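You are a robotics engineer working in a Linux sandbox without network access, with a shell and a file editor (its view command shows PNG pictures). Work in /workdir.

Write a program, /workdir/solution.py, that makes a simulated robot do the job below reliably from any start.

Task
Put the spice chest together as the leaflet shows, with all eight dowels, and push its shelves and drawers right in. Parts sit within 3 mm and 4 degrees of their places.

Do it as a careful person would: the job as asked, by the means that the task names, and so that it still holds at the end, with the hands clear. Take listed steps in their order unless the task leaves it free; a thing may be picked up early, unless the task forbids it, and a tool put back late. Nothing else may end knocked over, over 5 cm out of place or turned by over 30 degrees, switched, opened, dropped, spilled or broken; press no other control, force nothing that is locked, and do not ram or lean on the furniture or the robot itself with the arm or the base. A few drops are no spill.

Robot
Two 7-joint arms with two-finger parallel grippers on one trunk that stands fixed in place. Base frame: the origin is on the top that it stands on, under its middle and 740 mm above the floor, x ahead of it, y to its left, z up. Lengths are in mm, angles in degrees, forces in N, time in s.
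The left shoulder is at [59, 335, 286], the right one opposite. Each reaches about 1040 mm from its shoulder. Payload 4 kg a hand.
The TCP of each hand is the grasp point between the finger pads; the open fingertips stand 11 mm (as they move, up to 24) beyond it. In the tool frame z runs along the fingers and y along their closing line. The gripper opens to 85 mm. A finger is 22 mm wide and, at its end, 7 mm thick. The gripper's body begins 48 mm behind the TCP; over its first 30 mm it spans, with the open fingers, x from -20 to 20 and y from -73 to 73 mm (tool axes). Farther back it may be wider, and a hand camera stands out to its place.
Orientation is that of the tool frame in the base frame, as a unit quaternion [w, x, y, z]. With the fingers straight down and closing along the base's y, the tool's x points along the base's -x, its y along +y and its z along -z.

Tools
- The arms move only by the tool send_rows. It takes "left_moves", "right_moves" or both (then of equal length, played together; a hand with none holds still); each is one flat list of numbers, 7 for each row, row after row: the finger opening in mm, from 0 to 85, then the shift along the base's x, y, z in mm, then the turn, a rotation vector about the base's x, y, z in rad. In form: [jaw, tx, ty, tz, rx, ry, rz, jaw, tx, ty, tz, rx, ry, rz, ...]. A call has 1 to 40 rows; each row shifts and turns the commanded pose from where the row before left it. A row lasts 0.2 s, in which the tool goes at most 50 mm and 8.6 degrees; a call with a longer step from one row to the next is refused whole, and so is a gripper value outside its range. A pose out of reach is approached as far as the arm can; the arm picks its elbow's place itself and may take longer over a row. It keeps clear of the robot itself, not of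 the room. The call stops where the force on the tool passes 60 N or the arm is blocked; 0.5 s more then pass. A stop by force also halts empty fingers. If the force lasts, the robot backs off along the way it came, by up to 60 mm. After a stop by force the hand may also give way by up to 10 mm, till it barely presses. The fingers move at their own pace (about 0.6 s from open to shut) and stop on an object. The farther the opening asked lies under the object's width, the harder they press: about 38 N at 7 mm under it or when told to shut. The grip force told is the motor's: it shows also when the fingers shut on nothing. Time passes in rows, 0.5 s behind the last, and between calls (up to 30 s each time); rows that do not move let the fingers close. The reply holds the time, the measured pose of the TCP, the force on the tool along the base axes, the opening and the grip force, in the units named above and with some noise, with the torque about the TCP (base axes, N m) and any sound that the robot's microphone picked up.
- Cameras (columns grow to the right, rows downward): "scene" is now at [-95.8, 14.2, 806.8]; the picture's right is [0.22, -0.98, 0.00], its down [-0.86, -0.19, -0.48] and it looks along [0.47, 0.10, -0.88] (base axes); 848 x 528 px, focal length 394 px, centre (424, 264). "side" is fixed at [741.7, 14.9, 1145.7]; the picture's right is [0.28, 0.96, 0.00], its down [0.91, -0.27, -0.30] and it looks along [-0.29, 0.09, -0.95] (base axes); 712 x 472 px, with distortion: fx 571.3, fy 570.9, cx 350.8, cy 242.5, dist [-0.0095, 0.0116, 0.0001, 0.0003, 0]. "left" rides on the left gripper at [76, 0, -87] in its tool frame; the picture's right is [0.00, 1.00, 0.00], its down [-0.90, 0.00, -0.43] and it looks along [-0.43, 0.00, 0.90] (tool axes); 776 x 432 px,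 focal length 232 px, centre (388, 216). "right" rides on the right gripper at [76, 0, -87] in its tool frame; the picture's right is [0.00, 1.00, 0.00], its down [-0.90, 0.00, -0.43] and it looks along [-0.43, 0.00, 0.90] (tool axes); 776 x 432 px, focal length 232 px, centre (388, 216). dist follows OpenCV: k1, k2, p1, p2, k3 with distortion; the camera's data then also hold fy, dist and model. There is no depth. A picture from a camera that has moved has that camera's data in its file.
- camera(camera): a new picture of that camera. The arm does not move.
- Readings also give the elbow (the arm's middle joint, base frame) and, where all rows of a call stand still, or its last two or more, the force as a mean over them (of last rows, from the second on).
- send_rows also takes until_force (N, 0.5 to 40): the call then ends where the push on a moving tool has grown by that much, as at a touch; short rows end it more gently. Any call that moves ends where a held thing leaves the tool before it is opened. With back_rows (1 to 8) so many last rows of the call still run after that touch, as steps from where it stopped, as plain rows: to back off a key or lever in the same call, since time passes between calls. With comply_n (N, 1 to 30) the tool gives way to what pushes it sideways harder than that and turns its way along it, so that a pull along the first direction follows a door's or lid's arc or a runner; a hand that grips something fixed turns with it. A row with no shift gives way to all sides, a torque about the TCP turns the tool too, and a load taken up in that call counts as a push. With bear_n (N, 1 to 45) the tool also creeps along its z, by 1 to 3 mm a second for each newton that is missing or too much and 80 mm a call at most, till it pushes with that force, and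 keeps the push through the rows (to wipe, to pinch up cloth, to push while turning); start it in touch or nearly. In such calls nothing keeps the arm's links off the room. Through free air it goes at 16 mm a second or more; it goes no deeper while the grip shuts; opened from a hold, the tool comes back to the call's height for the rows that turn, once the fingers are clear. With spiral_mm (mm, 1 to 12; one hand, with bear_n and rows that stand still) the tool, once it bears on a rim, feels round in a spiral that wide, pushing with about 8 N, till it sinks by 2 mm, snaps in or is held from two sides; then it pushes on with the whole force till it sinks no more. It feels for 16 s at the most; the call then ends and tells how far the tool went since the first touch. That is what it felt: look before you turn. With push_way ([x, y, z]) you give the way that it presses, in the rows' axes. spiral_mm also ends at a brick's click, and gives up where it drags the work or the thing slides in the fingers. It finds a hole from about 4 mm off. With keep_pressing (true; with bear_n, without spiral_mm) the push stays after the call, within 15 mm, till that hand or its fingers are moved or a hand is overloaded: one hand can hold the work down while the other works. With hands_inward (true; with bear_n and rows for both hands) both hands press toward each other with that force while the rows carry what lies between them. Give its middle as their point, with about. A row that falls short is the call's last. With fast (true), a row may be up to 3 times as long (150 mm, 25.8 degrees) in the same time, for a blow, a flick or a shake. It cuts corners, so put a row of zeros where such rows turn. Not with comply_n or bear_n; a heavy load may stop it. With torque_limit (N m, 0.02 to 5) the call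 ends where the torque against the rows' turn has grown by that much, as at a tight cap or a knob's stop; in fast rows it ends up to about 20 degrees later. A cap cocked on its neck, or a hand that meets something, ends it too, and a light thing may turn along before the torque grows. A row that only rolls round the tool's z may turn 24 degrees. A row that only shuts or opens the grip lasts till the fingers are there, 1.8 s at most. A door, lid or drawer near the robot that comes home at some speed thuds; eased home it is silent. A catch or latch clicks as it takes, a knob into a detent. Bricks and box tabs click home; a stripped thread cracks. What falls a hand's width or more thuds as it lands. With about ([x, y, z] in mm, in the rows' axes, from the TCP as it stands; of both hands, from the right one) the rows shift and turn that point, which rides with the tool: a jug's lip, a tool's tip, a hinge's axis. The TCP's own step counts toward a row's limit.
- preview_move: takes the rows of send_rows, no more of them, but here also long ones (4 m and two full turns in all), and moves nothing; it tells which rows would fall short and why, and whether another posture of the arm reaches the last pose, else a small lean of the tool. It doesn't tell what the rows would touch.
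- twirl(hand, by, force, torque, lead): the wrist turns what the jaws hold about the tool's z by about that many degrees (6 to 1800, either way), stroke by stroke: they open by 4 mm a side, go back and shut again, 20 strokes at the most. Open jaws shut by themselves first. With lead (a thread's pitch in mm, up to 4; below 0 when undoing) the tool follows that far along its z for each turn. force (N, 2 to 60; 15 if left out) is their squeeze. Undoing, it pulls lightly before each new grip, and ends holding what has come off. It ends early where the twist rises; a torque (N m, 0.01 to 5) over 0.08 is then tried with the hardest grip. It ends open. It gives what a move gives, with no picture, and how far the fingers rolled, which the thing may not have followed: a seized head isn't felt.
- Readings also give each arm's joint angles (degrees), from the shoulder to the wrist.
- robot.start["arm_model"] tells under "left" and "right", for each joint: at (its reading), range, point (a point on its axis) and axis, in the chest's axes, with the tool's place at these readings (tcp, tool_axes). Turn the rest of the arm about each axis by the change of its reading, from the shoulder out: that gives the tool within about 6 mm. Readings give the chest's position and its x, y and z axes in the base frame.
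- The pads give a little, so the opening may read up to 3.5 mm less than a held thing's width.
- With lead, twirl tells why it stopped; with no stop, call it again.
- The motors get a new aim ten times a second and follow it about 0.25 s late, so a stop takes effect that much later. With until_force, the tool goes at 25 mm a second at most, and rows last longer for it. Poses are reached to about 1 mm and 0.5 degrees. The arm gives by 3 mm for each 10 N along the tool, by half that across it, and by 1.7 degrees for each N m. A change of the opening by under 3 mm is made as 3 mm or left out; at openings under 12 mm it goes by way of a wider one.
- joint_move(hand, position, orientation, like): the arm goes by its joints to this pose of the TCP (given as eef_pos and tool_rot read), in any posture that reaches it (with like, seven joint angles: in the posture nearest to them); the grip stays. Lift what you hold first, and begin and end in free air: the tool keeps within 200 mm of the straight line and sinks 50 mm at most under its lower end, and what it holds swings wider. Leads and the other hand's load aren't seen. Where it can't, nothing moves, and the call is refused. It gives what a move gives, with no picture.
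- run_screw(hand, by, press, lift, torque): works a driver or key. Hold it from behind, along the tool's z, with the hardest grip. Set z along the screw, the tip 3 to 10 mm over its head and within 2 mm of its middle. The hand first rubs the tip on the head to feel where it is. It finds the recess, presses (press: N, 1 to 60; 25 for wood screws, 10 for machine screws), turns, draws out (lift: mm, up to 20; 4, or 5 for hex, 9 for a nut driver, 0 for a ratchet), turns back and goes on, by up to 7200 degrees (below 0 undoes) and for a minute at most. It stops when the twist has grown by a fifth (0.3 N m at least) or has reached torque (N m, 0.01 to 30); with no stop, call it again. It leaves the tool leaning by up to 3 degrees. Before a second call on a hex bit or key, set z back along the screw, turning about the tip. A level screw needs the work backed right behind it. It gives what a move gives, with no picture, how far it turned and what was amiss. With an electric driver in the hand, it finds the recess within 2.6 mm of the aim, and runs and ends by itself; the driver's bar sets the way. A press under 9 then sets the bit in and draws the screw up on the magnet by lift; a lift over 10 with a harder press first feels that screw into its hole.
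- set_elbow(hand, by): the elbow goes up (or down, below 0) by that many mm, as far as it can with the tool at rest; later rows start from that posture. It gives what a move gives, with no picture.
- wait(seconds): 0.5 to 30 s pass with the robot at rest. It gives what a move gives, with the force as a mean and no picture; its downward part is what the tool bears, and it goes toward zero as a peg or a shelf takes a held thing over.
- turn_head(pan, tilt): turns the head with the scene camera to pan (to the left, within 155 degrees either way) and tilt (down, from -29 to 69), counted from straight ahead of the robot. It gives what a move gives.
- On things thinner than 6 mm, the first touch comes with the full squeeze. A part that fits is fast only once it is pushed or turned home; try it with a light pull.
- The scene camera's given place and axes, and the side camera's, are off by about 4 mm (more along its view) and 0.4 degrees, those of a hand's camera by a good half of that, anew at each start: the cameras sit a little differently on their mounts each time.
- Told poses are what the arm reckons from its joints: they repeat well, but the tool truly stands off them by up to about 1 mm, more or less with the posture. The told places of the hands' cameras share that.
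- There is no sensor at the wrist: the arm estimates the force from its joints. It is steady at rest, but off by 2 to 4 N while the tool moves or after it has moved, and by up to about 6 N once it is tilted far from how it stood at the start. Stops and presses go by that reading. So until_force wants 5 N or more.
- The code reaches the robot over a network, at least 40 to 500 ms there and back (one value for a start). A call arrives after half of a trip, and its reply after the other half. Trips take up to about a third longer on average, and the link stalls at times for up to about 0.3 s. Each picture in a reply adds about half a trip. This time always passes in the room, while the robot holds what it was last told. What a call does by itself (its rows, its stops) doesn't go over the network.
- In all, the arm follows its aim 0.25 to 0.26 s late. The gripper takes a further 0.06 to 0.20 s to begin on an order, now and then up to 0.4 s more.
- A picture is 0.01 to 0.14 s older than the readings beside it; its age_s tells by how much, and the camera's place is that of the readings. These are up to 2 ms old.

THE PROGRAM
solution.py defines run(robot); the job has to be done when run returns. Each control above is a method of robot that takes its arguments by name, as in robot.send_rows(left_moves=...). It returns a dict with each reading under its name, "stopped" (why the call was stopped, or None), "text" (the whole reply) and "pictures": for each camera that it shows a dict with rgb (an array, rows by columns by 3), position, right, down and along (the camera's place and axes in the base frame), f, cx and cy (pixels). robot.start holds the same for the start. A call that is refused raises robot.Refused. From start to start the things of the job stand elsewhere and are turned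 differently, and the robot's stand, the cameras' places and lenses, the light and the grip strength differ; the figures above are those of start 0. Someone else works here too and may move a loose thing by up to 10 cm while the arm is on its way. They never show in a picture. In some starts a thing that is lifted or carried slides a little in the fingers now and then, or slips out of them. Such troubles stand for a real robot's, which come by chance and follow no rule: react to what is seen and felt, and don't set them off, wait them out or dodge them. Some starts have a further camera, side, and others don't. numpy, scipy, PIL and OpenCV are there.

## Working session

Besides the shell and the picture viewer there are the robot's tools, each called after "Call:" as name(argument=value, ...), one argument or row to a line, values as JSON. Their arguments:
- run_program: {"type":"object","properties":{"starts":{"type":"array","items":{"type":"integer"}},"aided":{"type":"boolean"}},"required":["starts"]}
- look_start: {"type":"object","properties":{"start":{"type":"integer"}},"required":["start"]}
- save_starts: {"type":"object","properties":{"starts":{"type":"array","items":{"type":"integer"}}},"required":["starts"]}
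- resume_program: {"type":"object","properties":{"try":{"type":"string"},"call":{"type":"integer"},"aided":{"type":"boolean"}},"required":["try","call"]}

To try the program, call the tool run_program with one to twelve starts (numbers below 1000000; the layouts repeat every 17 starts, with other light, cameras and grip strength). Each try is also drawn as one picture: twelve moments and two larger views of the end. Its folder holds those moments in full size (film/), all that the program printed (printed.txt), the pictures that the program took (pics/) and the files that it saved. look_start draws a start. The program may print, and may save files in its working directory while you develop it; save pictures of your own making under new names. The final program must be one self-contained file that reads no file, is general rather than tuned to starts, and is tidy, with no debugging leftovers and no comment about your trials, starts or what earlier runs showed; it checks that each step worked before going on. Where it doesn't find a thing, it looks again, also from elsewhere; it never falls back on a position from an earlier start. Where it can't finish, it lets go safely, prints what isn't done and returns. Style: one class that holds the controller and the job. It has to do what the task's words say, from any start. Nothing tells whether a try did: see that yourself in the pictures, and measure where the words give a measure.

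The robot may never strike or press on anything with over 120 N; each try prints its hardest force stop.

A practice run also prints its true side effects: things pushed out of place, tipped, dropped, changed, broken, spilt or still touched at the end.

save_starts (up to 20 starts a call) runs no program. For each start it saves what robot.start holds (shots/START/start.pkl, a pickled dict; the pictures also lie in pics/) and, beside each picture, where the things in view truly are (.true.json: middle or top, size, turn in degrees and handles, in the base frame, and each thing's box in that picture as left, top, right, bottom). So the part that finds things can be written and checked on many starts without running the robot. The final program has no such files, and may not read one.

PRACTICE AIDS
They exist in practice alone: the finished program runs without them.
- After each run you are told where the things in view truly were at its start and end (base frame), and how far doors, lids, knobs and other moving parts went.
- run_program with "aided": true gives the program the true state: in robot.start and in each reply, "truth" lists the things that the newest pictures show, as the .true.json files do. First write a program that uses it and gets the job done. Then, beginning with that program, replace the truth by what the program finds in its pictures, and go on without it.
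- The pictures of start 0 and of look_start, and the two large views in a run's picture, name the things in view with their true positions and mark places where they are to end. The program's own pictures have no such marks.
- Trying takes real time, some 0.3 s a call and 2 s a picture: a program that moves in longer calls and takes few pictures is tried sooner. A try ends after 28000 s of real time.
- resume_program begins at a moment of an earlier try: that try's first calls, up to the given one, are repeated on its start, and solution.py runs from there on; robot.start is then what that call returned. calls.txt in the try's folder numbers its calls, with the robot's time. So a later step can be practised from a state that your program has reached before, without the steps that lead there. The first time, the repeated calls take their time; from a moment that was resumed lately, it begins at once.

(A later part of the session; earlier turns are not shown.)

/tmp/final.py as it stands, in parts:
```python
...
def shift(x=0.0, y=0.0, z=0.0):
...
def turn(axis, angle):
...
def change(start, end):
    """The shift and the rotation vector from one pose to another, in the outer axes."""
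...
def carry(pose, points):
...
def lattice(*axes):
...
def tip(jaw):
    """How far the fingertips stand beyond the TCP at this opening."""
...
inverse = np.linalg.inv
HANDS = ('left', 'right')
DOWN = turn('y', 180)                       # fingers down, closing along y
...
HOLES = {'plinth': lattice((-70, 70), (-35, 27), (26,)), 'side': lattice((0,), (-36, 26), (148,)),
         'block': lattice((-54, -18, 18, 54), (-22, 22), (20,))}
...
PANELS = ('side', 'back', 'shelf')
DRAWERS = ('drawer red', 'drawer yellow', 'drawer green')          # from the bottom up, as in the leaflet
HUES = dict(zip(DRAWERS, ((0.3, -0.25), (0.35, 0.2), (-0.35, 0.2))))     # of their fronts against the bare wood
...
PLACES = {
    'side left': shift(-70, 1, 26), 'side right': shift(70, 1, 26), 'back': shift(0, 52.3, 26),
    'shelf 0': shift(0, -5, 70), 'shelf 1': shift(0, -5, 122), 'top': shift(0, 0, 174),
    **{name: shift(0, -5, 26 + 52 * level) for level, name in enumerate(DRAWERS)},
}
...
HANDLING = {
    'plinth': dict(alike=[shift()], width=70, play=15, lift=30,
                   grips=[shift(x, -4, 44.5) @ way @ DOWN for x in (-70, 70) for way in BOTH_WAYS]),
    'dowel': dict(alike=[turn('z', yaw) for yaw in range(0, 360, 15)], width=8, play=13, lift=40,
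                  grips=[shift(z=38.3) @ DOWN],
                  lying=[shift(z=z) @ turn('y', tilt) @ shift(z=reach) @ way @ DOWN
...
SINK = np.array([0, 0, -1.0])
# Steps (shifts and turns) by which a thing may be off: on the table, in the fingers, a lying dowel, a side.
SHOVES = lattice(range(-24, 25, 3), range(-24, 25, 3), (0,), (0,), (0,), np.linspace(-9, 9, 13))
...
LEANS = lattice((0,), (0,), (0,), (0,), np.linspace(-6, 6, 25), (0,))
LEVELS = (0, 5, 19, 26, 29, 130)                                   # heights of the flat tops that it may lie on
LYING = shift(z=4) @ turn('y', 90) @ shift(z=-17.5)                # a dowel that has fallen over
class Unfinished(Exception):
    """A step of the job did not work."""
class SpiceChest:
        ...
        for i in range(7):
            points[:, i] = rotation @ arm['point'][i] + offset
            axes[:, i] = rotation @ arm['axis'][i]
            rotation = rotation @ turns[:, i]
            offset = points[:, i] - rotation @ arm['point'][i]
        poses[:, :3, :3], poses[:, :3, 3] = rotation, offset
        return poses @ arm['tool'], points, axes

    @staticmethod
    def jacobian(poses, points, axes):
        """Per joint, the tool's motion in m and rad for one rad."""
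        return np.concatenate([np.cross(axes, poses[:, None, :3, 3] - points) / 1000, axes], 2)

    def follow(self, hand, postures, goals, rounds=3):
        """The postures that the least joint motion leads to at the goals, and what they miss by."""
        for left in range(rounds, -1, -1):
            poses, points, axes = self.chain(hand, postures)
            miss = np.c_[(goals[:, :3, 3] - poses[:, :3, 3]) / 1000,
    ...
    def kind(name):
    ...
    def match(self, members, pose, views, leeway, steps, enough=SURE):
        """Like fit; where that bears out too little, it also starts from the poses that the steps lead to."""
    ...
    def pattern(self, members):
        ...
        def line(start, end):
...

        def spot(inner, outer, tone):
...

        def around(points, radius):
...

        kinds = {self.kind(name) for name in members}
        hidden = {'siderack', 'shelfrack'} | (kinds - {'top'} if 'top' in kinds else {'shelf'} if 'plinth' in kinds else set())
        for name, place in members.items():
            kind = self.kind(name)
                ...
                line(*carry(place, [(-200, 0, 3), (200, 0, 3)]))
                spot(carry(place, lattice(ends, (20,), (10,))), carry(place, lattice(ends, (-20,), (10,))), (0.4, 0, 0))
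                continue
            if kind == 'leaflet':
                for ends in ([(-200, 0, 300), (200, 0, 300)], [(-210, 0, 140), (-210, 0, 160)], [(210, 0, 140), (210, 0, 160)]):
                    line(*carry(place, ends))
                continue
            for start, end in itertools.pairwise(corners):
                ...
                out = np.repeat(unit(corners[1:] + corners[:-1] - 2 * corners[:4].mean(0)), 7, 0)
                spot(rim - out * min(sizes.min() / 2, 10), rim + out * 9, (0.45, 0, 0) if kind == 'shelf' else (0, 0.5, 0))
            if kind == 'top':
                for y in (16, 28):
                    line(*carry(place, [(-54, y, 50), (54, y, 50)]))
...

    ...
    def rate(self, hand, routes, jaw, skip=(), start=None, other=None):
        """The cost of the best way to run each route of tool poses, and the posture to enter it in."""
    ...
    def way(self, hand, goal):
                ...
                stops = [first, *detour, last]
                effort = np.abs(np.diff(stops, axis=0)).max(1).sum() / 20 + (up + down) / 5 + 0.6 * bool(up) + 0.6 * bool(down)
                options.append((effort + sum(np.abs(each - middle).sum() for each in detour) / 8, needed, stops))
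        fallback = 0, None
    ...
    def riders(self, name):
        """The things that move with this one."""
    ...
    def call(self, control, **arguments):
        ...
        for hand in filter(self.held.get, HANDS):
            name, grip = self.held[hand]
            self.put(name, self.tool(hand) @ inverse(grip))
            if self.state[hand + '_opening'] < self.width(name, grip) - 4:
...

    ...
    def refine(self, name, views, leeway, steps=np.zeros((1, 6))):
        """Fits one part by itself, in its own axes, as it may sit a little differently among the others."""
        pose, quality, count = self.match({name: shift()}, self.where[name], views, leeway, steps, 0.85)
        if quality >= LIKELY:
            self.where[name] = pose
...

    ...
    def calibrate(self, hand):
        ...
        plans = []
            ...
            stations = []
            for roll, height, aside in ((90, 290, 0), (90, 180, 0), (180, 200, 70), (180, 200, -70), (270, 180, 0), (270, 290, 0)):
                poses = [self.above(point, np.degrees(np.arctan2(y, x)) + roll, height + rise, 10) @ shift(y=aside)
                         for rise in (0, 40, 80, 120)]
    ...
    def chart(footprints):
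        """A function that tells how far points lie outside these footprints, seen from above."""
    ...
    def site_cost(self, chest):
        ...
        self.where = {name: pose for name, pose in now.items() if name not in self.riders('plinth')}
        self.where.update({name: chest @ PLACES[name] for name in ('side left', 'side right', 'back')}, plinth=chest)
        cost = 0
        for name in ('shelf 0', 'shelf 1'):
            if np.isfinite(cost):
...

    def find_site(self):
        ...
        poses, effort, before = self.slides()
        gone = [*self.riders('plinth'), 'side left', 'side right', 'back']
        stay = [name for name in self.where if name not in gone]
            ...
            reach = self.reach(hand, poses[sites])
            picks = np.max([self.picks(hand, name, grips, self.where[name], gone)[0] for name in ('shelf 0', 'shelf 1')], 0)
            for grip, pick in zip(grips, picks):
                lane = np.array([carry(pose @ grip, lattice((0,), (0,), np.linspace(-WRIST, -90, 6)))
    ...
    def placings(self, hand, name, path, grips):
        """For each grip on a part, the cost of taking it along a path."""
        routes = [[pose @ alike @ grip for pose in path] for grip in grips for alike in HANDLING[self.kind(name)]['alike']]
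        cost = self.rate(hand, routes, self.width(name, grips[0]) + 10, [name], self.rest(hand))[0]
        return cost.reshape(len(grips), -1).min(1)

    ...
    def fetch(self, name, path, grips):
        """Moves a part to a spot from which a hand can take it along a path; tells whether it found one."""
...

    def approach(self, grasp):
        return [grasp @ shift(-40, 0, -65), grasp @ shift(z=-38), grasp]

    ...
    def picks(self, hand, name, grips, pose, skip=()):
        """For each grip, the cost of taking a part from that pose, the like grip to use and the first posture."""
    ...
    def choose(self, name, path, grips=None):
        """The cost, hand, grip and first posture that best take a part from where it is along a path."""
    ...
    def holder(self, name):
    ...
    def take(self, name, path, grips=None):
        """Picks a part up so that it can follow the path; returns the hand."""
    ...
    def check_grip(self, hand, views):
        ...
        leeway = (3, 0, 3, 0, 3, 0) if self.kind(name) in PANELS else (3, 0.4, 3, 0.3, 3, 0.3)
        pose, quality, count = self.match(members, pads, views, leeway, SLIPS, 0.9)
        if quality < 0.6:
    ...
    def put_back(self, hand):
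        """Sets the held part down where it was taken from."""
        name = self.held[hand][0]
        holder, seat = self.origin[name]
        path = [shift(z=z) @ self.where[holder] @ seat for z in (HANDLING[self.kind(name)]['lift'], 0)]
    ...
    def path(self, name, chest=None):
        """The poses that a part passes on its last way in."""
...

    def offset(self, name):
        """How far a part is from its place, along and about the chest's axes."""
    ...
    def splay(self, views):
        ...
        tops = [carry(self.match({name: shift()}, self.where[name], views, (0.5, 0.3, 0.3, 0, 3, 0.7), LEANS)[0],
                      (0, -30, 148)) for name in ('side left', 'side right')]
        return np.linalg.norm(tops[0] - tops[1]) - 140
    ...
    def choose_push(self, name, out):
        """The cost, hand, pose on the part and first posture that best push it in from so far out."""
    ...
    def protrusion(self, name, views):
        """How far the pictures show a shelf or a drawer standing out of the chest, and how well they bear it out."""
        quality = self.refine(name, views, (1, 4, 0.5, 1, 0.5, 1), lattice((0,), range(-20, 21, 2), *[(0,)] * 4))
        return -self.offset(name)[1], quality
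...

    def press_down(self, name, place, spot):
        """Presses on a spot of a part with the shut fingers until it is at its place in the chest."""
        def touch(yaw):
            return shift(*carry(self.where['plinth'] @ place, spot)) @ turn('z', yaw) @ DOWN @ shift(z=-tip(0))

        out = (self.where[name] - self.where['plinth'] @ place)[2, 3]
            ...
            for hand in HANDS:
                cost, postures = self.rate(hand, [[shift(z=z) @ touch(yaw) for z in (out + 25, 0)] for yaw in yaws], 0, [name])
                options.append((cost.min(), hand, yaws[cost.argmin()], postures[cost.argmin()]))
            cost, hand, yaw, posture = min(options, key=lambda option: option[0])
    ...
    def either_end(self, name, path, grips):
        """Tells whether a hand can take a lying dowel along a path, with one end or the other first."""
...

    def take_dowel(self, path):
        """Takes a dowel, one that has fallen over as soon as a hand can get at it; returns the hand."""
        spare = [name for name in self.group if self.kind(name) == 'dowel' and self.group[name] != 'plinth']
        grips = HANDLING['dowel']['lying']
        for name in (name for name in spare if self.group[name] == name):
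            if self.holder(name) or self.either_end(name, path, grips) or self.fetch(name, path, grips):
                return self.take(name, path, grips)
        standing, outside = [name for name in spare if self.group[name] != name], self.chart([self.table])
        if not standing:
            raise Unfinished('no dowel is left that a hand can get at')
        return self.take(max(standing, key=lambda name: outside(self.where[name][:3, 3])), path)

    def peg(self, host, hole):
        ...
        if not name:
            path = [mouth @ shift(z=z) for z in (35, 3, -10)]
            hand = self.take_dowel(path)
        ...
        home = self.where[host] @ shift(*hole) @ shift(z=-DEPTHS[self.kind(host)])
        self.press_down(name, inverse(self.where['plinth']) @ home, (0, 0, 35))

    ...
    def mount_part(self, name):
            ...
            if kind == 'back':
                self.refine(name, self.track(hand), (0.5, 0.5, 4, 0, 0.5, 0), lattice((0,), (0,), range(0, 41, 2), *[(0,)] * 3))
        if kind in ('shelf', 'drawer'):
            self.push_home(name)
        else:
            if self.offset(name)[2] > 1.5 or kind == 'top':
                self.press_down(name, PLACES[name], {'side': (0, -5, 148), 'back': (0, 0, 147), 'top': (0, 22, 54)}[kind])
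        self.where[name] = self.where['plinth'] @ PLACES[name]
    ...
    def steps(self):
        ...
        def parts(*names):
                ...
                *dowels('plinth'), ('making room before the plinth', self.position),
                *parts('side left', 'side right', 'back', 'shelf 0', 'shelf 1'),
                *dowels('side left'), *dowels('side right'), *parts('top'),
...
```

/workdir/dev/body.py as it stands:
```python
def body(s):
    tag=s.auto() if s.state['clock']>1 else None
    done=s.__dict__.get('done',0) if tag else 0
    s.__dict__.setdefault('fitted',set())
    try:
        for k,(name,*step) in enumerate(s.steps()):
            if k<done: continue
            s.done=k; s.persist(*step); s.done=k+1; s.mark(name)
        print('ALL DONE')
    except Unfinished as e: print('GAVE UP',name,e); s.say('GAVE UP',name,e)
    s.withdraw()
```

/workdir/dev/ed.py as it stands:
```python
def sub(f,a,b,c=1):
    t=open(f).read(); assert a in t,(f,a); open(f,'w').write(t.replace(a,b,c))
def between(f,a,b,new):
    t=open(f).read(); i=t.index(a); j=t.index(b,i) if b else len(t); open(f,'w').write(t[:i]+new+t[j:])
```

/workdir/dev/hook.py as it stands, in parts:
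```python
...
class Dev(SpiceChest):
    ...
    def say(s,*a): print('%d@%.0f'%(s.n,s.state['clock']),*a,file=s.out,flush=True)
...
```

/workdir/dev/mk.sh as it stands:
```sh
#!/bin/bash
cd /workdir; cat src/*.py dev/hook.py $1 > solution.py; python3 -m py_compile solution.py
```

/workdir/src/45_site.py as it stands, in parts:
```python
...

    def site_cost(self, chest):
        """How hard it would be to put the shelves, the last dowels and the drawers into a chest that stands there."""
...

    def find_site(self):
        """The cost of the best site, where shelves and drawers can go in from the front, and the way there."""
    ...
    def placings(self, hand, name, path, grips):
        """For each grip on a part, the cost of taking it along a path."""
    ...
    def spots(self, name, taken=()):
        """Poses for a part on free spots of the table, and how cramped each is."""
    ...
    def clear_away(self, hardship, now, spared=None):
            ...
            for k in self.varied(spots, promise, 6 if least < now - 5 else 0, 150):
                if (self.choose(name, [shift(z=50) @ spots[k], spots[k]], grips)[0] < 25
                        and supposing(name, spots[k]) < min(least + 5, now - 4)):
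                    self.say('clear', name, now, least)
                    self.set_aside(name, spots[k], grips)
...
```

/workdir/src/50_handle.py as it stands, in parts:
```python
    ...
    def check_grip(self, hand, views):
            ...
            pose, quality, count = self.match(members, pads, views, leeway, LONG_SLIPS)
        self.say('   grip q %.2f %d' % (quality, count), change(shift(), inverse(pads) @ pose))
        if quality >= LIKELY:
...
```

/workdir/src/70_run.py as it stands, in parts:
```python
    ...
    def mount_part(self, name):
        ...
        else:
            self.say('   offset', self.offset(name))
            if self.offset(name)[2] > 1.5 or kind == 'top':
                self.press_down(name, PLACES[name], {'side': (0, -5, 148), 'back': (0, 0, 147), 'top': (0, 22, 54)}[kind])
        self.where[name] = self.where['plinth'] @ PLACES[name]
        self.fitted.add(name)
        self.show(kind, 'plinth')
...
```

```bash
cd /workdir && cut -c1-200 /tmp/monte.txt; python3 - <<'EOF'
import sys; sys.path.insert(0,'dev')
from ed import *
f='src/25_search.py'
sub(f,"""        hidden = {'siderack', 'shelfrack'} | (kinds - {'top'} if 'top' in kinds else {'shelf'} if 'plinth' in kinds else set())
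""","""        hidden = kinds - {'top'} if 'top' in kinds else {'shelf'} if 'plinth' in kinds else {'siderack', 'shelfrack'}
""")
sub(f,"""                for ends in ([(-200, 0, 300), (200, 0, 300)], [(-210, 0, 140), (-210, 0, 160)], [(210, 0, 140), (210, 0, 160)]):
                    line(*carry(place, ends))
""","""                line(*carry(place, [(-200, 0, 300), (200, 0, 300)]))
                for x in (-210, 210):
                    line(*carry(place, [(x, 0, 140), (x, 0, 160)]))
""")
sub(f,"""                spot(rim - out * min(sizes.min() / 2, 10), rim + out * 9, (0.45, 0, 0) if kind == 'shelf' else (0, 0.5, 0))
""","""                spot(rim - out * min(sizes.min() / 2, 10), rim + out * 9,
                     (0.45, 0, 0) if kind == 'shelf' else (0, 0.5, 0))
""")
sub(f,"""                spot(carry(place, lattice(ends, (20,), (10,))), carry(place, lattice(ends, (-20,), (10,))), (0.4, 0, 0))
""","""                spot(*(carry(place, lattice(ends, (y,), (10,))) for y in (20, -20)), (0.4, 0, 0))
""")
sub('src/30_move.py',"""np.abs(np.diff(stops, axis=0)).max(1).sum() / 20 + (up + down) / 5 + 0.6 * bool(up) + 0.6 * bool(down)
                options.append((effort + sum(np.abs(each - middle).sum() for each in detour) / 8, needed, stops))""",
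"""(np.abs(np.diff(stops, axis=0)).max(1).sum() / 20 + (up + down) / 5
                          + 0.6 * (bool(up) + bool(down)) + sum(np.abs(each - middle).sum() for each in detour) / 8)
                options.append((effort, needed, stops))""")
sub('src/40_find.py',"""(180, 200, -70), (270, 180, 0), (270, 290, 0)):""","""(180, 200, -70),
                                        (270, 180, 0), (270, 290, 0)):""")
f='src/45_site.py'
sub(f,"""            picks = np.max([self.picks(hand, name, grips, self.where[name], gone)[0] for name in ('shelf 0', 'shelf 1')], 0)
""","""            picks = np.max([self.picks(hand, name, grips, self.where[name], gone)[0] for name in SHELVES], 0)
""")
sub(f,"for name in ('shelf 0', 'shelf 1'):","for name in SHELVES:")
sub(f,"""        routes = [[pose @ alike @ grip for pose in path] for grip in grips for alike in HANDLING[self.kind(name)]['alike']]
""","""        routes = [[pose @ alike @ grip for pose in path]
                  for grip in grips for alike in HANDLING[self.kind(name)]['alike']]
""")
sub(f,"('side left', 'side right', 'back')","(*SIDES, 'back')")
sub(f,"'side left', 'side right', 'back']","*SIDES, 'back']")
sub('src/00_head.py',"DRAWERS = (","SIDES, SHELVES = ('side left', 'side right'), ('shelf 0', 'shelf 1')\nDRAWERS = (")
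sub('src/00_head.py',"SINK = ","CROWNS = {'dowel': (0, 0, 35), 'side': (0, -5, 148), 'back': (0, 0, 147), 'top': (0, 22, 54)}      # where to press\nSINK = ")
f='src/60_job.py'
sub(f,"for name in ('side left', 'side right')]","for name in SIDES]")
sub(f,"""                cost, postures = self.rate(hand, [[shift(z=z) @ touch(yaw) for z in (out + 25, 0)] for yaw in yaws], 0, [name])
""","""                routes = [[shift(z=z) @ touch(yaw) for z in (out + 25, 0)] for yaw in yaws]
                cost, postures = self.rate(hand, routes, 0, [name])
""")
sub(f,'''    def press_down(self, name, place, spot):
        """Presses on a spot of a part with the shut fingers until it is at its place in the chest."""
        def touch(yaw):
            return shift(*carry(self.where['plinth'] @ place, spot)) @ turn('z', yaw) @ DOWN @ shift(z=-tip(0))
''','''    def press_down(self, name, place):
        """Presses on a part with the shut fingers until it is at its place in the chest."""
        def touch(yaw):
            crown = carry(self.where['plinth'] @ place, CROWNS[self.kind(name)])
            return shift(*crown) @ turn('z', yaw) @ DOWN @ shift(z=-tip(0))
''')
sub(f,"lattice((0,), range(-20, 21, 2), *[(0,)] * 4))","RUNS)")
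f='src/70_run.py'
sub(f,"lattice((0,), (0,), range(0, 41, 2), *[(0,)] * 3))","RISES)")
sub(f,"self.press_down(name, PLACES[name], {'side': (0, -5, 148), 'back': (0, 0, 147), 'top': (0, 22, 54)}[kind])","self.press_down(name, PLACES[name])")
sub(f,"@ home, (0, 0, 35))","@ home)")
sub(f,"""        else:
            self.say('   offset', self.offset(name))
            if self.offset(name)[2] > 1.5 or kind == 'top':
                self.press_down(name, PLACES[name])
""","""        elif self.offset(name)[2] > 1.5 or kind == 'top':
            self.press_down(name, PLACES[name])
""")
sub(f,"""        if kind in ('shelf', 'drawer'):
""","""        self.say('   offset', self.offset(name))
        if kind in ('shelf', 'drawer'):
""")
sub(f,"*parts('side left', 'side right', 'back', 'shelf 0', 'shelf 1'),","*parts(*SIDES, 'back', *SHELVES),")
sub('src/50_handle.py',"    def approach(self, grasp):","    @staticmethod\n    def approach(grasp):")
sub('src/50_handle.py','''        name, grip = self.held[hand]
        pads =''','''        name = self.held[hand][0]
        pads =''')
sub('src/50_handle.py',"pose, quality, count = self.match(members, pads","pose, quality, _ = self.match(members, pads",2)
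sub('src/50_handle.py',"% (quality, count), change(shift(), inverse(pads)","% (quality, _), change(shift(), inverse(pads)")
sub('src/40_find.py',"""pose, quality, count = self.match({name: shift()}, self.where[name], views, leeway, steps, 0.85)
        self.say('   refine', name, '%.2f %d' % (quality, count)""","""pose, quality, _ = self.match({name: shift()}, self.where[name], views, leeway, steps, 0.85)
        self.say('   refine', name, '%.2f %d' % (quality, _)""")
between('src/00_head.py',"# Steps (shifts and turns)","LEVELS = ","""# Steps (shifts and turns) by which a thing may be off: on the table, between the fingers, as a lying dowel, and in
# the chest as a side, as the back, and as a shelf or a drawer.
SHOVES = lattice(range(-24, 25, 3), range(-24, 25, 3), (0,), (0,), (0,), np.linspace(-9, 9, 13))
SLIPS = lattice(range(-10, 11, 2), (0,), range(-10, 15, 2), (0,), np.linspace(-12, 12, 17), (0,))
LONG_SLIPS = lattice(range(-20, 21, 2), (0,), range(-10, 31, 2), (0,), np.linspace(-18, 18, 25), (0,))
ROLLS = lattice((0,), range(-12, 13, 2), (-3, 0, 3), range(-15, 16, 5), (0,), (0,))
LEANS = lattice((0,), (0,), (0,), (0,), np.linspace(-6, 6, 25), (0,))
RISES = lattice((0,), (0,), range(0, 41, 2), (0,), (0,), (0,))
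RUNS = lattice((0,), range(-20, 21, 2), (0,), (0,), (0,), (0,))
""")
EOF
python3 dev/final.py /tmp/final.py
```

```text
28 ok 343s w5: S30 | S30 | S30 | S20 | S22 | S30 | S30 | S30 | S30 | S20 | clear drawer yellow 30.085870093712057 19.822433725897692 | S20 | SHOVE drawer yellow | shelf 0R18 | fy15.7
61 FAIL the back 286s w2: SHOVE drawer yellow | S24 | S24 | S18 | S18 | S19 | clear drawer yellow 24.094862352890186 17.72751671495717 | S18 | !! neither hand can take the back to its place | !! neith
0 ok 56s w5: S16 | fr8.3
1 ok 57s w5: S22 | shelf 0R18 | fr14.0
2 ok 58s w5: S19 | shelf 0R18 | fr8.3
3 ok 54s w5: S16 | fr13.5 | fg7.3
4 ok 54s w5: S16 | fr14.6 | fg7.2
5 ok 56s w5: S20
6 ok 56s w5: S14 | greenR19 | fr14.0
7 FAIL the second drawer 255s w5: S27 | S19 | S21 | S24 | S25 | S19 | clear drawer yellow 26.588236649431384 19.42898914423341 | S19 | fyinf | !! neither hand can take the drawer yellow to its place |
8 ok 55s w5: S17 | shelf 0R15 | redL19 | fg6.4
9 ok 54s w5: S16
10 ok 58s w5: S19 | shelf 0R18 | fr11.3
11 ok 64s w5: S23 | shelf 0R21 | fr7.7
1897 lines
```

```bash
cd /workdir && tail -n +15 /tmp/monte.txt | cut -c1-200
```

```text
12 ok 199s w5: S27 | S17 | S18 | S17 | clear drawer yellow 27.06690134052419 16.740468155171015 | S16 | shelf 0R16 | redL15
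13 ok 59s w5: S16 | topL20 | yellowL16 | fr11.0 | fg10.5
14 ok 53s w5: S17 | shelf 0R14 | fr11.5
15 ok 52s w5: S15
16 ok 67s w5: S16 | fr13.0 | fg7.5

real	16m37.444s
user	30m53.455s
sys	0m9.242s
```

View /tmp/m.png

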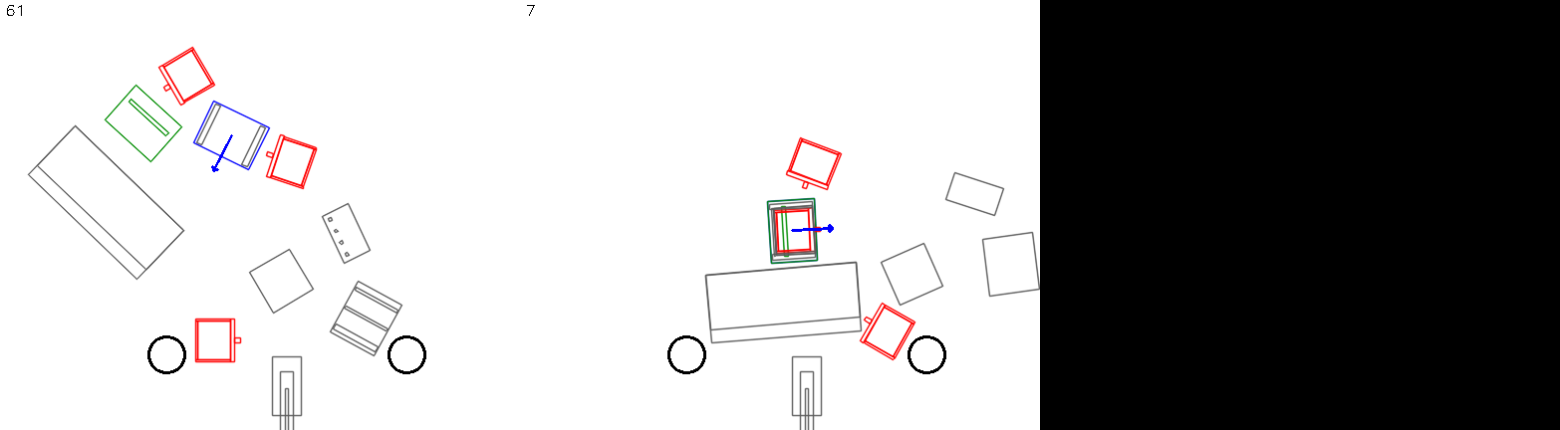

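```bash
cd /workdir && python3 - <<'EOF'
import sys; sys.path.insert(0,'dev')
from ed import *
f='src/45_site.py'
between(f,"    def site_cost","    def find_site",'''    def hardships(self, chest):
        """Goes through the rest of the job in thought, for a chest that stands there; yields each step's cost."""
        self.where = {name: pose for name, pose in self.where.items() if name not in self.riders('plinth')}
        self.where['plinth'] = chest
        for name in (*SIDES, 'back', *SHELVES):
            cost = self.choose(name, self.path(name))[0]
            yield cost / 2 if name in SHELVES else max(cost - 15, 0) / 3
            self.where[name] = chest @ PLACES[name]
        yield self.choose_push('shelf 0', 66)[0] / 3
        standing = sorted((name for name in self.riders('block') if name != 'block'),
                          key=lambda name: np.linalg.norm((self.where[name] - chest)[:3, 3]))
        for name, side in zip(standing, SIDES):
            yield max(self.choose(name, [self.where[side] @ shift(z=z) for z in (183, 138)])[0] - 15, 0) / 3
        self.where = {name: pose for name, pose in self.where.items() if self.kind(name) != 'dowel'}
        self.where['top'] = chest @ PLACES['top']
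        for name in DRAWERS[::2]:
            places = [self.placings(hand, name, self.path(name), HANDLING['drawer']['grips']).min() for hand in HANDS]
            yield (min(places) + min(max(places), 15) / 2 + self.choose_push(name, 66)[0]) / 3

    def site_cost(self, chest):
        """How hard the rest of the job would be with the chest standing there."""
        now, total = self.where, 0
        for cost in self.hardships(chest):
            total += cost
            if np.isinf(total):
                break
        self.where = now
        return total

''')
sub(f,"""                if (self.choose(name, [shift(z=50) @ spots[k], spots[k]], grips)[0] < 25
""","""                if (min(self.picks(hand, name, grips, spots[k])[0].min() for hand in HANDS) < 15
                        and self.choose(name, [shift(z=50) @ spots[k], spots[k]], grips)[0] < 25
""")
sub(f,"self.say('clear', name, now, least)","self.say('clear', name, '%.0f %.0f' % (now, least), np.sort([self.picks(hand, name, grips, spots[k])[0] for hand in HANDS])[:, :4].round().tolist())")
EOF
(time python3 dev/monte.py 7,61,) > /tmp/monte.txt 2>&1; cut -c1-400 /tmp/monte.txt
```

```text
7 ok 168s w5: S27 | S19 | S18 | S21 | clear drawer green 27 18 [[2.0, 2.0, 2.0, 2.0], [1.0, 2.0, 2.0, 3.0]] | S22 | fr7.3 | fg8.6
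61 FAIL dowel 1 of the side left 62s w5: SHOVE drawer yellow | S24 | shelf 0L15 | !! neither hand can take the dowel 7 to its place | !! neither hand can take the dowel 7 to its place | !! neither hand can take the dowel 7 to its place

real	2m48.419s
user	3m48.108s
sys	0m1.179s
```

```bash
cd /workdir && python3 - <<'EOF'
import sys; sys.path.insert(0,'dev')
from ed import *
f='src/45_site.py'
between(f,"        standing = sorted(","        self.where = {name: pose for name, pose in self.where.items() if self.kind","""        for name, (side, hole) in zip(self.stock(), itertools.product(SIDES, HOLES['side'])):
            yield max(self.choose(name, self.descent(side, hole))[0] - 15, 0) / 3
""")
f='src/70_run.py'
sub(f,'''    def take_dowel(self, path):''','''    def stock(self):
        """The dowels that stand in the block, from the outermost on the table inward."""
        outside = self.chart([self.table])
        return sorted((name for name in self.riders('block') if name != 'block'),
                      key=lambda name: -outside(self.where[name][:3, 3]))

    def take_dowel(self, path):''')
between(f,"        spare = [name","    def peg",'''        grips = HANDLING['dowel']['lying']
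        for name in [name for name, group in self.group.items() if self.kind(name) == 'dowel' and group == name]:
            if self.holder(name) or self.either_end(name, path, grips) or self.fetch(name, path, grips):
                return self.take(name, path, grips)
        if not self.stock():
            raise Unfinished('no dowel is left that a hand can get at')
        return self.take(self.stock()[0], path)

''')
sub(f,"path = [mouth @ shift(z=z) for z in (35, 3, -10)]","path = self.descent(host, hole)")
sub('src/60_job.py',"    def offset(self",'''    def descent(self, host, hole):
        """The poses that a dowel passes on its way into a hole of a part."""
        return [self.where[host] @ shift(*hole) @ shift(z=z) for z in (35, 3, -10)]

    def offset(self''')
EOF
python3 dev/final.py /tmp/final.py; (time python3 dev/monte.py 61,11,) > /tmp/monte.txt 2>&1; cut -c1-400 /tmp/monte.txt
```

```text
1908 lines
61 ok 447s w5: SHOVE drawer yellow | S25 | S25 | S18 | S20 | S20 | clear drawer yellow 25 18 [[7.0, 9.0, 11.0, 11.0], [3.0, 4.0, 7.0, 7.0]] | S20 | shelf 0L15 | redL15
11 ok 80s w5: S23 | shelf 0R21 | fr7.7

real	7m28.484s
user	8m44.204s
sys	0m1.527s
```

```bash
cd /workdir && dev/mk.sh dev/body.py && df -h . | tail -1
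```

```text
/dev/vda        252G  2.5G   79G   4% /
```

Call:
run_program(
  starts=[68,69,70,71,72,73,74,75,76],
  aided=true,
)

```text
start 68: the program ran to its end; ended at 1182 s after 758 calls; force stops 0; side effects: none; picture: runs/033_start68/film.png
truly, at the start (base frame, mm): chest plinth middle [436.0, 34.0, 13.0], turned 133.0 degrees; chest side middle [113.0, 129.0, 82.0], turned 21.0 degrees; chest side middle [180.0, 154.0, 82.0], turned -159.0 degrees; chest back middle [65.0, -83.0, 82.0], turned 41.0 degrees; chest shelf middle [143.0, -174.0, 62.0], turned 41.0 degrees; chest shelf middle [105.0, -130.0, 62.0], turned 41.0 degrees; fluted dowel middle [268.0, -116.0, 26.0], turned 55.0 degrees; fluted dowel middle [289.0, -87.0, 26.0], turned 55.0 degrees; fluted dowel middle [309.0, -58.0, 26.0], turned 55.0 degrees; fluted dowel middle [330.0, -28.0, 26.0], turned 55.0 degrees; fluted dowel middle [232.0, -91.0, 26.0], turned 55.0 degrees; fluted dowel middle [253.0, -61.0, 26.0], turned 55.0 degrees; fluted dowel middle [274.0, -32.0, 26.0], turned 55.0 degrees; fluted dowel middle [294.0, -3.0, 26.0], turned 55.0 degrees; chest top middle [625.0, 491.0, 27.0], turned -135.0 degrees; spice drawer middle [707.0, 328.0, 21.0], turned 95.0 degrees
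truly, at the end (base frame, mm): chest plinth middle [406.0, 106.0, 13.0], turned 21.0 degrees; chest side middle [340.0, 82.0, 100.0], turned 20.0 degrees; chest side middle [471.0, 132.0, 100.0], turned -159.0 degrees; chest back middle [388.0, 155.0, 100.0], turned 21.0 degrees; chest shelf middle [408.0, 101.0, 74.0], turned -159.0 degrees; chest shelf middle [408.0, 101.0, 126.0], turned -159.0 degrees; fluted dowel middle [353.0, 48.0, 28.0], turned -13.0 degrees; fluted dowel middle [331.0, 106.0, 28.0], turned -25.0 degrees; fluted dowel middle [484.0, 98.0, 28.0], turned -9.0 degrees; fluted dowel middle [462.0, 156.0, 28.0], turned -55.0 degrees; fluted dowel middle [353.0, 48.0, 169.0], turned 95.0 degrees; fluted dowel middle [331.0, 106.0, 170.0], turned 95.0 degrees; fluted dowel middle [484.0, 98.0, 169.0], turned 67.0 degrees; fluted dowel middle [462.0, 156.0, 169.0], turned 111.0 degrees; chest top middle [406.0, 106.0, 201.0], turned 21.0 degrees; spice drawer middle [411.0, 93.0, 47.0], turned 22.0 degrees
ALL DONE

start 69: the program ran to its end; ended at 1457 s after 848 calls; force stops 0; side effects: none; picture: runs/033_start69/film.png
truly, at the start (base frame, mm): chest plinth middle [413.0, 121.0, 13.0], turned 66.0 degrees; chest side middle [265.0, -74.0, 82.0], turned 40.0 degrees; chest side middle [320.0, -27.0, 82.0], turned -140.0 degrees; chest back middle [131.0, -182.0, 82.0], turned 44.0 degrees; chest shelf middle [214.0, -268.0, 62.0], turned 44.0 degrees; chest shelf middle [174.0, -226.0, 62.0], turned 44.0 degrees; fluted dowel middle [423.0, -183.0, 26.0], turned 53.0 degrees; fluted dowel middle [445.0, -154.0, 26.0], turned 53.0 degrees; fluted dowel middle [467.0, -125.0, 26.0], turned 53.0 degrees;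 fluted dowel middle [488.0, -97.0, 26.0], turned 53.0 degrees; fluted dowel middle [388.0, -156.0, 26.0], turned 53.0 degrees; fluted dowel middle [410.0, -127.0, 26.0], turned 53.0 degrees; fluted dowel middle [431.0, -99.0, 26.0], turned 53.0 degrees; fluted dowel middle [453.0, -70.0, 26.0], turned 53.0 degrees; chest top middle [684.0, 416.0, 27.0], turned 61.0 degrees; spice drawer middle [787.0, 210.0, 21.0], turned -57.0 degrees
truly, at the end (base frame, mm): chest plinth middle [391.0, 182.0, 13.0], turned -68.0 degrees; chest side middle [366.0, 247.0, 100.0], turned -68.0 degrees; chest side middle [419.0, 117.0, 100.0], turned 112.0 degrees; chest back middle [440.0, 201.0, 100.0], turned 112.0 degrees; chest shelf middle [382.0, 178.0, 74.0], turned -68.0 degrees; chest shelf middle [375.0, 175.0, 126.0], turned -68.0 degrees; chest top middle [392.0, 182.0, 201.0], turned -68.0 degrees; spice drawer middle [377.0, 176.0, 47.0], turned -68.0 degrees; spice drawer middle [373.0, 174.0, 99.0], turned -68.0 degrees; spice drawer middle [650.0, 96.0, 21.0], turned 55.0 degrees; spice chest leaflet middle [467.0, 505.0, 133.0], turned 45.0 degrees
GAVE UP the third drawer the chest is not where it was

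start 70: the program ran to its end; ended at 1292 s after 769 calls; force stops 0; side effects: none; picture: runs/033_start70/film.png
truly, at the start (base frame, mm): chest plinth middle [426.0, 67.0, 13.0], turned -129.0 degrees; chest side middle [148.0, 29.0, 82.0], turned 46.0 degrees; chest side middle [199.0, 81.0, 82.0], turned -134.0 degrees; chest back middle [99.0, -102.0, 82.0], turned 26.0 degrees; chest shelf middle [151.0, -210.0, 62.0], turned 26.0 degrees; chest shelf middle [126.0, -158.0, 62.0], turned 26.0 degrees; fluted dowel middle [428.0, -159.0, 26.0], turned 47.0 degrees; fluted dowel middle [453.0, -133.0, 26.0], turned 47.0 degrees; fluted dowel middle [477.0, -106.0, 26.0], turned 47.0 degrees; fluted dowel middle [502.0, -80.0, 26.0], turned 47.0 degrees; fluted dowel middle [396.0, -129.0, 26.0], turned 47.0 degrees; fluted dowel middle [420.0, -103.0, 26.0], turned 47.0 degrees; fluted dowel middle [445.0, -76.0, 26.0], turned 47.0 degrees; fluted dowel middle [469.0, -50.0, 26.0], turned 47.0 degrees; chest top middle [699.0, 469.0, 27.0], turned -121.0 degrees; spice drawer middle [781.0, 291.0, 21.0], turned 123.0 degrees
truly, at the end (base frame, mm): chest plinth middle [405.0, 76.0, 13.0], turned 51.0 degrees; chest side middle [360.0, 22.0, 100.0], turned 51.0 degrees; chest side middle [448.0, 132.0, 100.0], turned -128.0 degrees; chest back middle [364.0, 109.0, 100.0], turned 51.0 degrees; chest shelf middle [408.0, 74.0, 74.0], turned -129.0 degrees; chest shelf middle [408.0, 73.0, 126.0], turned -129.0 degrees; fluted dowel middle [389.0, 0.0, 28.0], turned -140.0 degrees; fluted dowel middle [340.0, 38.0, 28.0], turned -87.0 degrees; fluted dowel middle [476.0, 109.0, 28.0], turned -114.0 degrees; fluted dowel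 middle [428.0, 148.0, 28.0], turned -114.0 degrees; fluted dowel middle [388.0, 0.0, 169.0], turned 66.0 degrees; fluted dowel middle [340.0, 38.0, 170.0], turned 21.0 degrees; fluted dowel middle [476.0, 109.0, 169.0], turned 82.0 degrees; fluted dowel middle [427.0, 148.0, 170.0], turned 81.0 degrees; chest top middle [405.0, 76.0, 201.0], turned 51.0 degrees; spice drawer middle [415.0, 68.0, 47.0], turned 51.0 degrees
ALL DONE

start 71: the program ran to its end; ended at 1273 s after 803 calls; force stops 0; side effects: none; picture: runs/033_start71/film.png
truly, at the start (base frame, mm): chest plinth middle [421.0, 104.0, 13.0], turned -38.0 degrees; chest side middle [241.0, -47.0, 82.0], turned 44.0 degrees; chest side middle [293.0, 3.0, 82.0], turned -136.0 degrees; chest back middle [60.0, -145.0, 82.0], turned 73.0 degrees; chest shelf middle [174.0, -179.0, 62.0], turned 73.0 degrees; chest shelf middle [119.0, -163.0, 62.0], turned 73.0 degrees; fluted dowel middle [306.0, -240.0, 26.0], turned 40.0 degrees; fluted dowel middle [333.0, -217.0, 26.0], turned 40.0 degrees; fluted dowel middle [361.0, -194.0, 26.0], turned 40.0 degrees; fluted dowel middle [388.0, -171.0, 26.0], turned 40.0 degrees; fluted dowel middle [277.0, -207.0, 26.0], turned 40.0 degrees; fluted dowel middle [305.0, -184.0, 26.0], turned 40.0 degrees; fluted dowel middle [333.0, -160.0, 26.0], turned 40.0 degrees; fluted dowel middle [360.0, -137.0, 26.0], turned 40.0 degrees; chest top middle [660.0, 399.0, 27.0], turned 33.0 degrees; spice drawer middle [896.0, 361.0, 21.0], turned 98.0 degrees
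truly, at the end (base frame, mm): chest plinth middle [490.0, 16.0, 13.0], turned -17.0 degrees; chest side middle [424.0, 37.0, 100.0], turned -17.0 degrees; chest side middle [558.0, -3.0, 100.0], turned 164.0 degrees; chest back middle [506.0, 66.0, 100.0], turned 163.0 degrees; chest shelf middle [489.0, 12.0, 74.0], turned -17.0 degrees; chest shelf middle [489.0, 12.0, 126.0], turned -17.0 degrees; chest top middle [491.0, 16.0, 201.0], turned -17.0 degrees; spice drawer middle [486.0, 3.0, 47.0], turned -16.0 degrees; spice drawer middle [487.0, 2.0, 99.0], turned -16.0 degrees; spice drawer middle [487.0, 3.0, 151.0], turned -16.0 degrees; spice chest leaflet middle [371.0, 472.0, 133.0], turned 49.0 degrees; dowel block middle [332.0, -188.0, 10.0], turned 40.0 degrees
ALL DONE

start 72: the program ran to its end; ended at 1096 s after 783 calls; force stops 0; side effects: none; picture: runs/033_start72/film.png
truly, at the start (base frame, mm): chest plinth middle [454.0, 77.0, 13.0], turned 117.0 degrees; chest side middle [231.0, -35.0, 82.0], turned 41.0 degrees; chest side middle [286.0, 12.0, 82.0], turned -139.0 degrees; chest back middle [140.0, -142.0, 82.0], turned 43.0 degrees; chest shelf middle [222.0, -230.0, 62.0], turned 43.0 degrees; chest shelf middle [182.0, -187.0, 62.0], turned 43.0 degrees; fluted dowel middle [357.0, -185.0, 26.0], turned 54.0 degrees; fluted dowel middle [378.0, -156.0, 26.0], turned 54.0 degrees; fluted dowel middle [399.0, -127.0, 26.0], turned 54.0 degrees; fluted dowel middle [420.0, -98.0, 26.0], turned 54.0 degrees; fluted dowel middle [322.0, -160.0, 26.0], turned 54.0 degrees; fluted dowel middle [343.0, -130.0, 26.0], turned 54.0 degrees; fluted dowel middle [364.0, -101.0, 26.0], turned 54.0 degrees;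 fluted dowel middle [385.0, -72.0, 26.0], turned 54.0 degrees; chest top middle [666.0, 382.0, 27.0], turned 49.0 degrees; spice drawer middle [816.0, 272.0, 21.0], turned 34.0 degrees
truly, at the end (base frame, mm): chest plinth middle [445.0, 76.0, 13.0], turned 14.0 degrees; chest side middle [377.0, 61.0, 100.0], turned 14.0 degrees; chest side middle [513.0, 94.0, 100.0], turned -166.0 degrees; chest back middle [432.0, 127.0, 100.0], turned 14.0 degrees; chest shelf middle [446.0, 71.0, 74.0], turned -166.0 degrees; chest shelf middle [446.0, 72.0, 126.0], turned -166.0 degrees; chest top middle [445.0, 77.0, 201.0], turned 14.0 degrees; spice drawer middle [448.0, 63.0, 47.0], turned 14.0 degrees; spice drawer middle [449.0, 62.0, 99.0], turned 14.0 degrees; spice drawer middle [448.0, 63.0, 151.0], turned 14.0 degrees; spice chest leaflet middle [386.0, 463.0, 133.0], turned 38.0 degrees
ALL DONE

start 73: the program ran to its end; ended at 1088 s after 732 calls; force stops 0; side effects: none; picture: runs/033_start73/film.png
truly, at the start (base frame, mm): chest plinth middle [422.0, 114.0, 13.0], turned 44.0 degrees; chest side middle [290.0, -55.0, 82.0], turned 53.0 degrees; chest side middle [333.0, 3.0, 82.0], turned -127.0 degrees; chest back middle [73.0, -108.0, 82.0], turned 34.0 degrees; chest shelf middle [140.0, -208.0, 62.0], turned 34.0 degrees; chest shelf middle [108.0, -159.0, 62.0], turned 34.0 degrees; fluted dowel middle [408.0, -235.0, 26.0], turned 52.0 degrees; fluted dowel middle [431.0, -206.0, 26.0], turned 52.0 degrees; fluted dowel middle [453.0, -178.0, 26.0], turned 52.0 degrees; fluted dowel middle [476.0, -150.0, 26.0], turned 52.0 degrees; fluted dowel middle [374.0, -207.0, 26.0], turned 52.0 degrees; fluted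 dowel middle [396.0, -179.0, 26.0], turned 52.0 degrees; fluted dowel middle [419.0, -151.0, 26.0], turned 52.0 degrees; fluted dowel middle [441.0, -123.0, 26.0], turned 52.0 degrees; chest top middle [656.0, 372.0, 27.0], turned 46.0 degrees; spice drawer middle [808.0, 267.0, 21.0], turned -14.0 degrees
truly, at the end (base frame, mm): chest plinth middle [342.0, 165.0, 13.0], turned 59.0 degrees; chest side middle [305.0, 106.0, 100.0], turned 59.0 degrees; chest side middle [377.0, 226.0, 100.0], turned -121.0 degrees; chest back middle [297.0, 192.0, 100.0], turned 59.0 degrees; chest shelf middle [346.0, 163.0, 74.0], turned -121.0 degrees; chest shelf middle [346.0, 163.0, 126.0], turned -121.0 degrees; chest top middle [342.0, 165.0, 201.0], turned 59.0 degrees; spice drawer middle [354.0, 157.0, 47.0], turned 58.0 degrees; spice drawer middle [353.0, 159.0, 99.0], turned 59.0 degrees; spice drawer middle [353.0, 158.0, 151.0], turned 58.0 degrees; spice chest leaflet middle [422.0, 466.0, 133.0], turned 33.0 degrees; dowel block middle [424.0, -179.0, 10.0], turned 51.0 degrees
ALL DONE

start 74: the program ran to its end; ended at 1080 s after 780 calls; force stops 0; side effects: none; picture: runs/033_start74/film.png
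truly, at the start (base frame, mm): chest plinth middle [492.0, -24.0, 13.0], turned -52.0 degrees; chest side middle [267.0, 13.0, 82.0], turned 69.0 degrees; chest side middle [293.0, 80.0, 82.0], turned -111.0 degrees; chest back middle [106.0, -79.0, 82.0], turned 58.0 degrees; chest shelf middle [208.0, -142.0, 62.0], turned 58.0 degrees; chest shelf middle [159.0, -111.0, 62.0], turned 58.0 degrees; fluted dowel middle [380.0, -225.0, 26.0], turned 76.0 degrees; fluted dowel middle [388.0, -190.0, 26.0], turned 76.0 degrees; fluted dowel middle [397.0, -155.0, 26.0], turned 76.0 degrees; fluted dowel middle [405.0, -120.0, 26.0], turned 76.0 degrees; fluted dowel middle [337.0, -215.0, 26.0], turned 76.0 degrees; fluted dowel middle [345.0, -180.0, 26.0], turned 76.0 degrees; fluted dowel middle [354.0, -145.0, 26.0], turned 76.0 degrees; fluted dowel middle [363.0, -110.0, 26.0], turned 76.0 degrees; chest top middle [666.0, 389.0, 27.0], turned 37.0 degrees; spice drawer middle [831.0, 297.0, 21.0], turned 86.0 degrees
truly, at the end (base frame, mm): chest plinth middle [475.0, 19.0, 13.0], turned -9.0 degrees; chest side middle [406.0, 32.0, 100.0], turned -10.0 degrees; chest side middle [545.0, 9.0, 100.0], turned 171.0 degrees; chest back middle [484.0, 72.0, 100.0], turned 170.0 degrees; chest shelf middle [475.0, 15.0, 74.0], turned -10.0 degrees; chest shelf middle [474.0, 15.0, 126.0], turned -10.0 degrees; fluted dowel middle [401.0, -3.0, 28.0], turned 111.0 degrees; fluted dowel middle [411.0, 58.0, 28.0], turned 125.0 degrees; fluted dowel middle [549.0, 35.0, 28.0], turned 138.0 degrees; fluted dowel middle [411.0, 58.0, 170.0], turned 91.0 degrees; fluted dowel middle [539.0, -27.0, 28.0], turned 158.0 degrees; fluted dowel middle [400.0, -3.0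, 169.0], turned 80.0 degrees; fluted dowel middle [539.0, -27.0, 169.0], turned 80.0 degrees; fluted dowel middle [549.0, 35.0, 169.0], turned 126.0 degrees; chest top middle [476.0, 20.0, 201.0], turned -10.0 degrees; spice drawer middle [473.0, 5.0, 47.0], turned -9.0 degrees
ALL DONE

start 75: the program ran to its end; ended at 1370 s after 807 calls; force stops 0; side effects: none; picture: runs/033_start75/film.png
truly, at the start (base frame, mm): chest plinth middle [496.0, -261.0, 13.0], turned -19.0 degrees; chest side middle [297.0, -328.0, 82.0], turned 114.0 degrees; chest side middle [268.0, -262.0, 82.0], turned -66.0 degrees; chest back middle [248.0, -579.0, 82.0], turned 97.0 degrees; chest shelf middle [367.0, -565.0, 62.0], turned 97.0 degrees; chest shelf middle [309.0, -572.0, 62.0], turned 97.0 degrees; fluted dowel middle [510.0, -528.0, 26.0], turned 71.0 degrees; fluted dowel middle [521.0, -494.0, 26.0], turned 71.0 degrees; fluted dowel middle [533.0, -460.0, 26.0], turned 71.0 degrees; fluted dowel middle [545.0, -426.0, 26.0], turned 71.0 degrees; fluted dowel middle [468.0, -514.0, 26.0], turned 71.0 degrees; fluted dowel middle [480.0, -480.0, 26.0], turned 71.0 degrees; fluted dowel middle [492.0, -446.0, 26.0], turned 71.0 degrees; fluted dowel middle [503.0, -412.0, 26.0], turned 71.0 degrees; chest top middle [413.0, 208.0, 27.0], turned 86.0 degrees; spice drawer middle [595.0, 219.0, 21.0], turned 70.0 degrees
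truly, at the end (base frame, mm): chest plinth middle [407.0, 37.0, 13.0], turned 5.0 degrees; chest side middle [337.0, 32.0, 100.0], turned 5.0 degrees; chest side middle [477.0, 45.0, 100.0], turned -175.0 degrees; chest back middle [403.0, 90.0, 100.0], turned -175.0 degrees; chest shelf middle [407.0, 33.0, 74.0], turned -175.0 degrees; chest shelf middle [407.0, 33.0, 126.0], turned 5.0 degrees; fluted dowel middle [340.0, -4.0, 28.0], turned 95.0 degrees; fluted dowel middle [335.0, 58.0, 28.0], turned 95.0 degrees; fluted dowel middle [480.0, 8.0, 28.0], turned 126.0 degrees; fluted dowel middle [474.0, 70.0, 28.0], turned 106.0 degrees; fluted dowel middle [340.0, -4.0, 169.0], turned 155.0 degrees; fluted dowel middle [335.0, 58.0, 169.0], turned 140.0 degrees; fluted dowel middle [480.0, 9.0, 169.0], turned 80.0 degrees; fluted dowel middle [474.0, 71.0, 169.0], turned 140.0 degrees; chest top middle [407.0, 38.0, 201.0], turned 5.0 degrees; spice drawer middle [408.0, 24.0, 47.0], turned 6.0 degrees
ALL DONE

start 76: the program ran to its end; ended at 1226 s after 789 calls; force stops 0; side effects: none; picture: runs/033_start76/film.png
truly, at the start (base frame, mm): chest plinth middle [536.0, 2.0, 13.0], turned -106.0 degrees; chest side middle [247.0, -12.0, 82.0], turned 79.0 degrees; chest side middle [261.0, 59.0, 82.0], turned -101.0 degrees; chest back middle [96.0, -153.0, 82.0], turned 50.0 degrees; chest shelf middle [188.0, -230.0, 62.0], turned 50.0 degrees; chest shelf middle [143.0, -192.0, 62.0], turned 50.0 degrees; fluted dowel middle [329.0, -202.0, 26.0], turned 26.0 degrees; fluted dowel middle [362.0, -186.0, 26.0], turned 26.0 degrees; fluted dowel middle [394.0, -170.0, 26.0], turned 26.0 degrees; fluted dowel middle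 [427.0, -155.0, 26.0], turned 26.0 degrees; fluted dowel middle [310.0, -162.0, 26.0], turned 26.0 degrees; fluted dowel middle [343.0, -146.0, 26.0], turned 26.0 degrees; fluted dowel middle [375.0, -131.0, 26.0], turned 26.0 degrees; fluted dowel middle [408.0, -115.0, 26.0], turned 26.0 degrees; chest top middle [712.0, 430.0, 27.0], turned 54.0 degrees; spice drawer middle [856.0, 298.0, 21.0], turned -126.0 degrees
truly, at the end (base frame, mm): chest plinth middle [456.0, 84.0, 13.0], turned 21.0 degrees; chest side middle [390.0, 60.0, 100.0], turned 21.0 degrees; chest side middle [521.0, 110.0, 100.0], turned -159.0 degrees; chest back middle [436.0, 133.0, 100.0], turned 21.0 degrees; chest shelf middle [457.0, 80.0, 74.0], turned -159.0 degrees; chest shelf middle [457.0, 80.0, 126.0], turned -159.0 degrees; fluted dowel middle [511.0, 134.0, 28.0], turned 170.0 degrees; fluted dowel middle [534.0, 76.0, 28.0], turned -170.0 degrees; fluted dowel middle [381.0, 84.0, 28.0], turned 156.0 degrees; fluted dowel middle [403.0, 26.0, 28.0], turned -159.0 degrees; fluted dowel middle [512.0, 134.0, 169.0], turned 81.0 degrees; fluted dowel middle [534.0, 77.0, 170.0], turned 81.0 degrees; fluted dowel middle [381.0, 84.0, 169.0], turned 21.0 degrees; fluted dowel middle [403.0, 26.0, 170.0], turned 21.0 degrees; chest top middle [456.0, 84.0, 201.0], turned 21.0 degrees; spice drawer middle [461.0, 71.0, 47.0], turned 22.0 degrees
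ALL DONE
```

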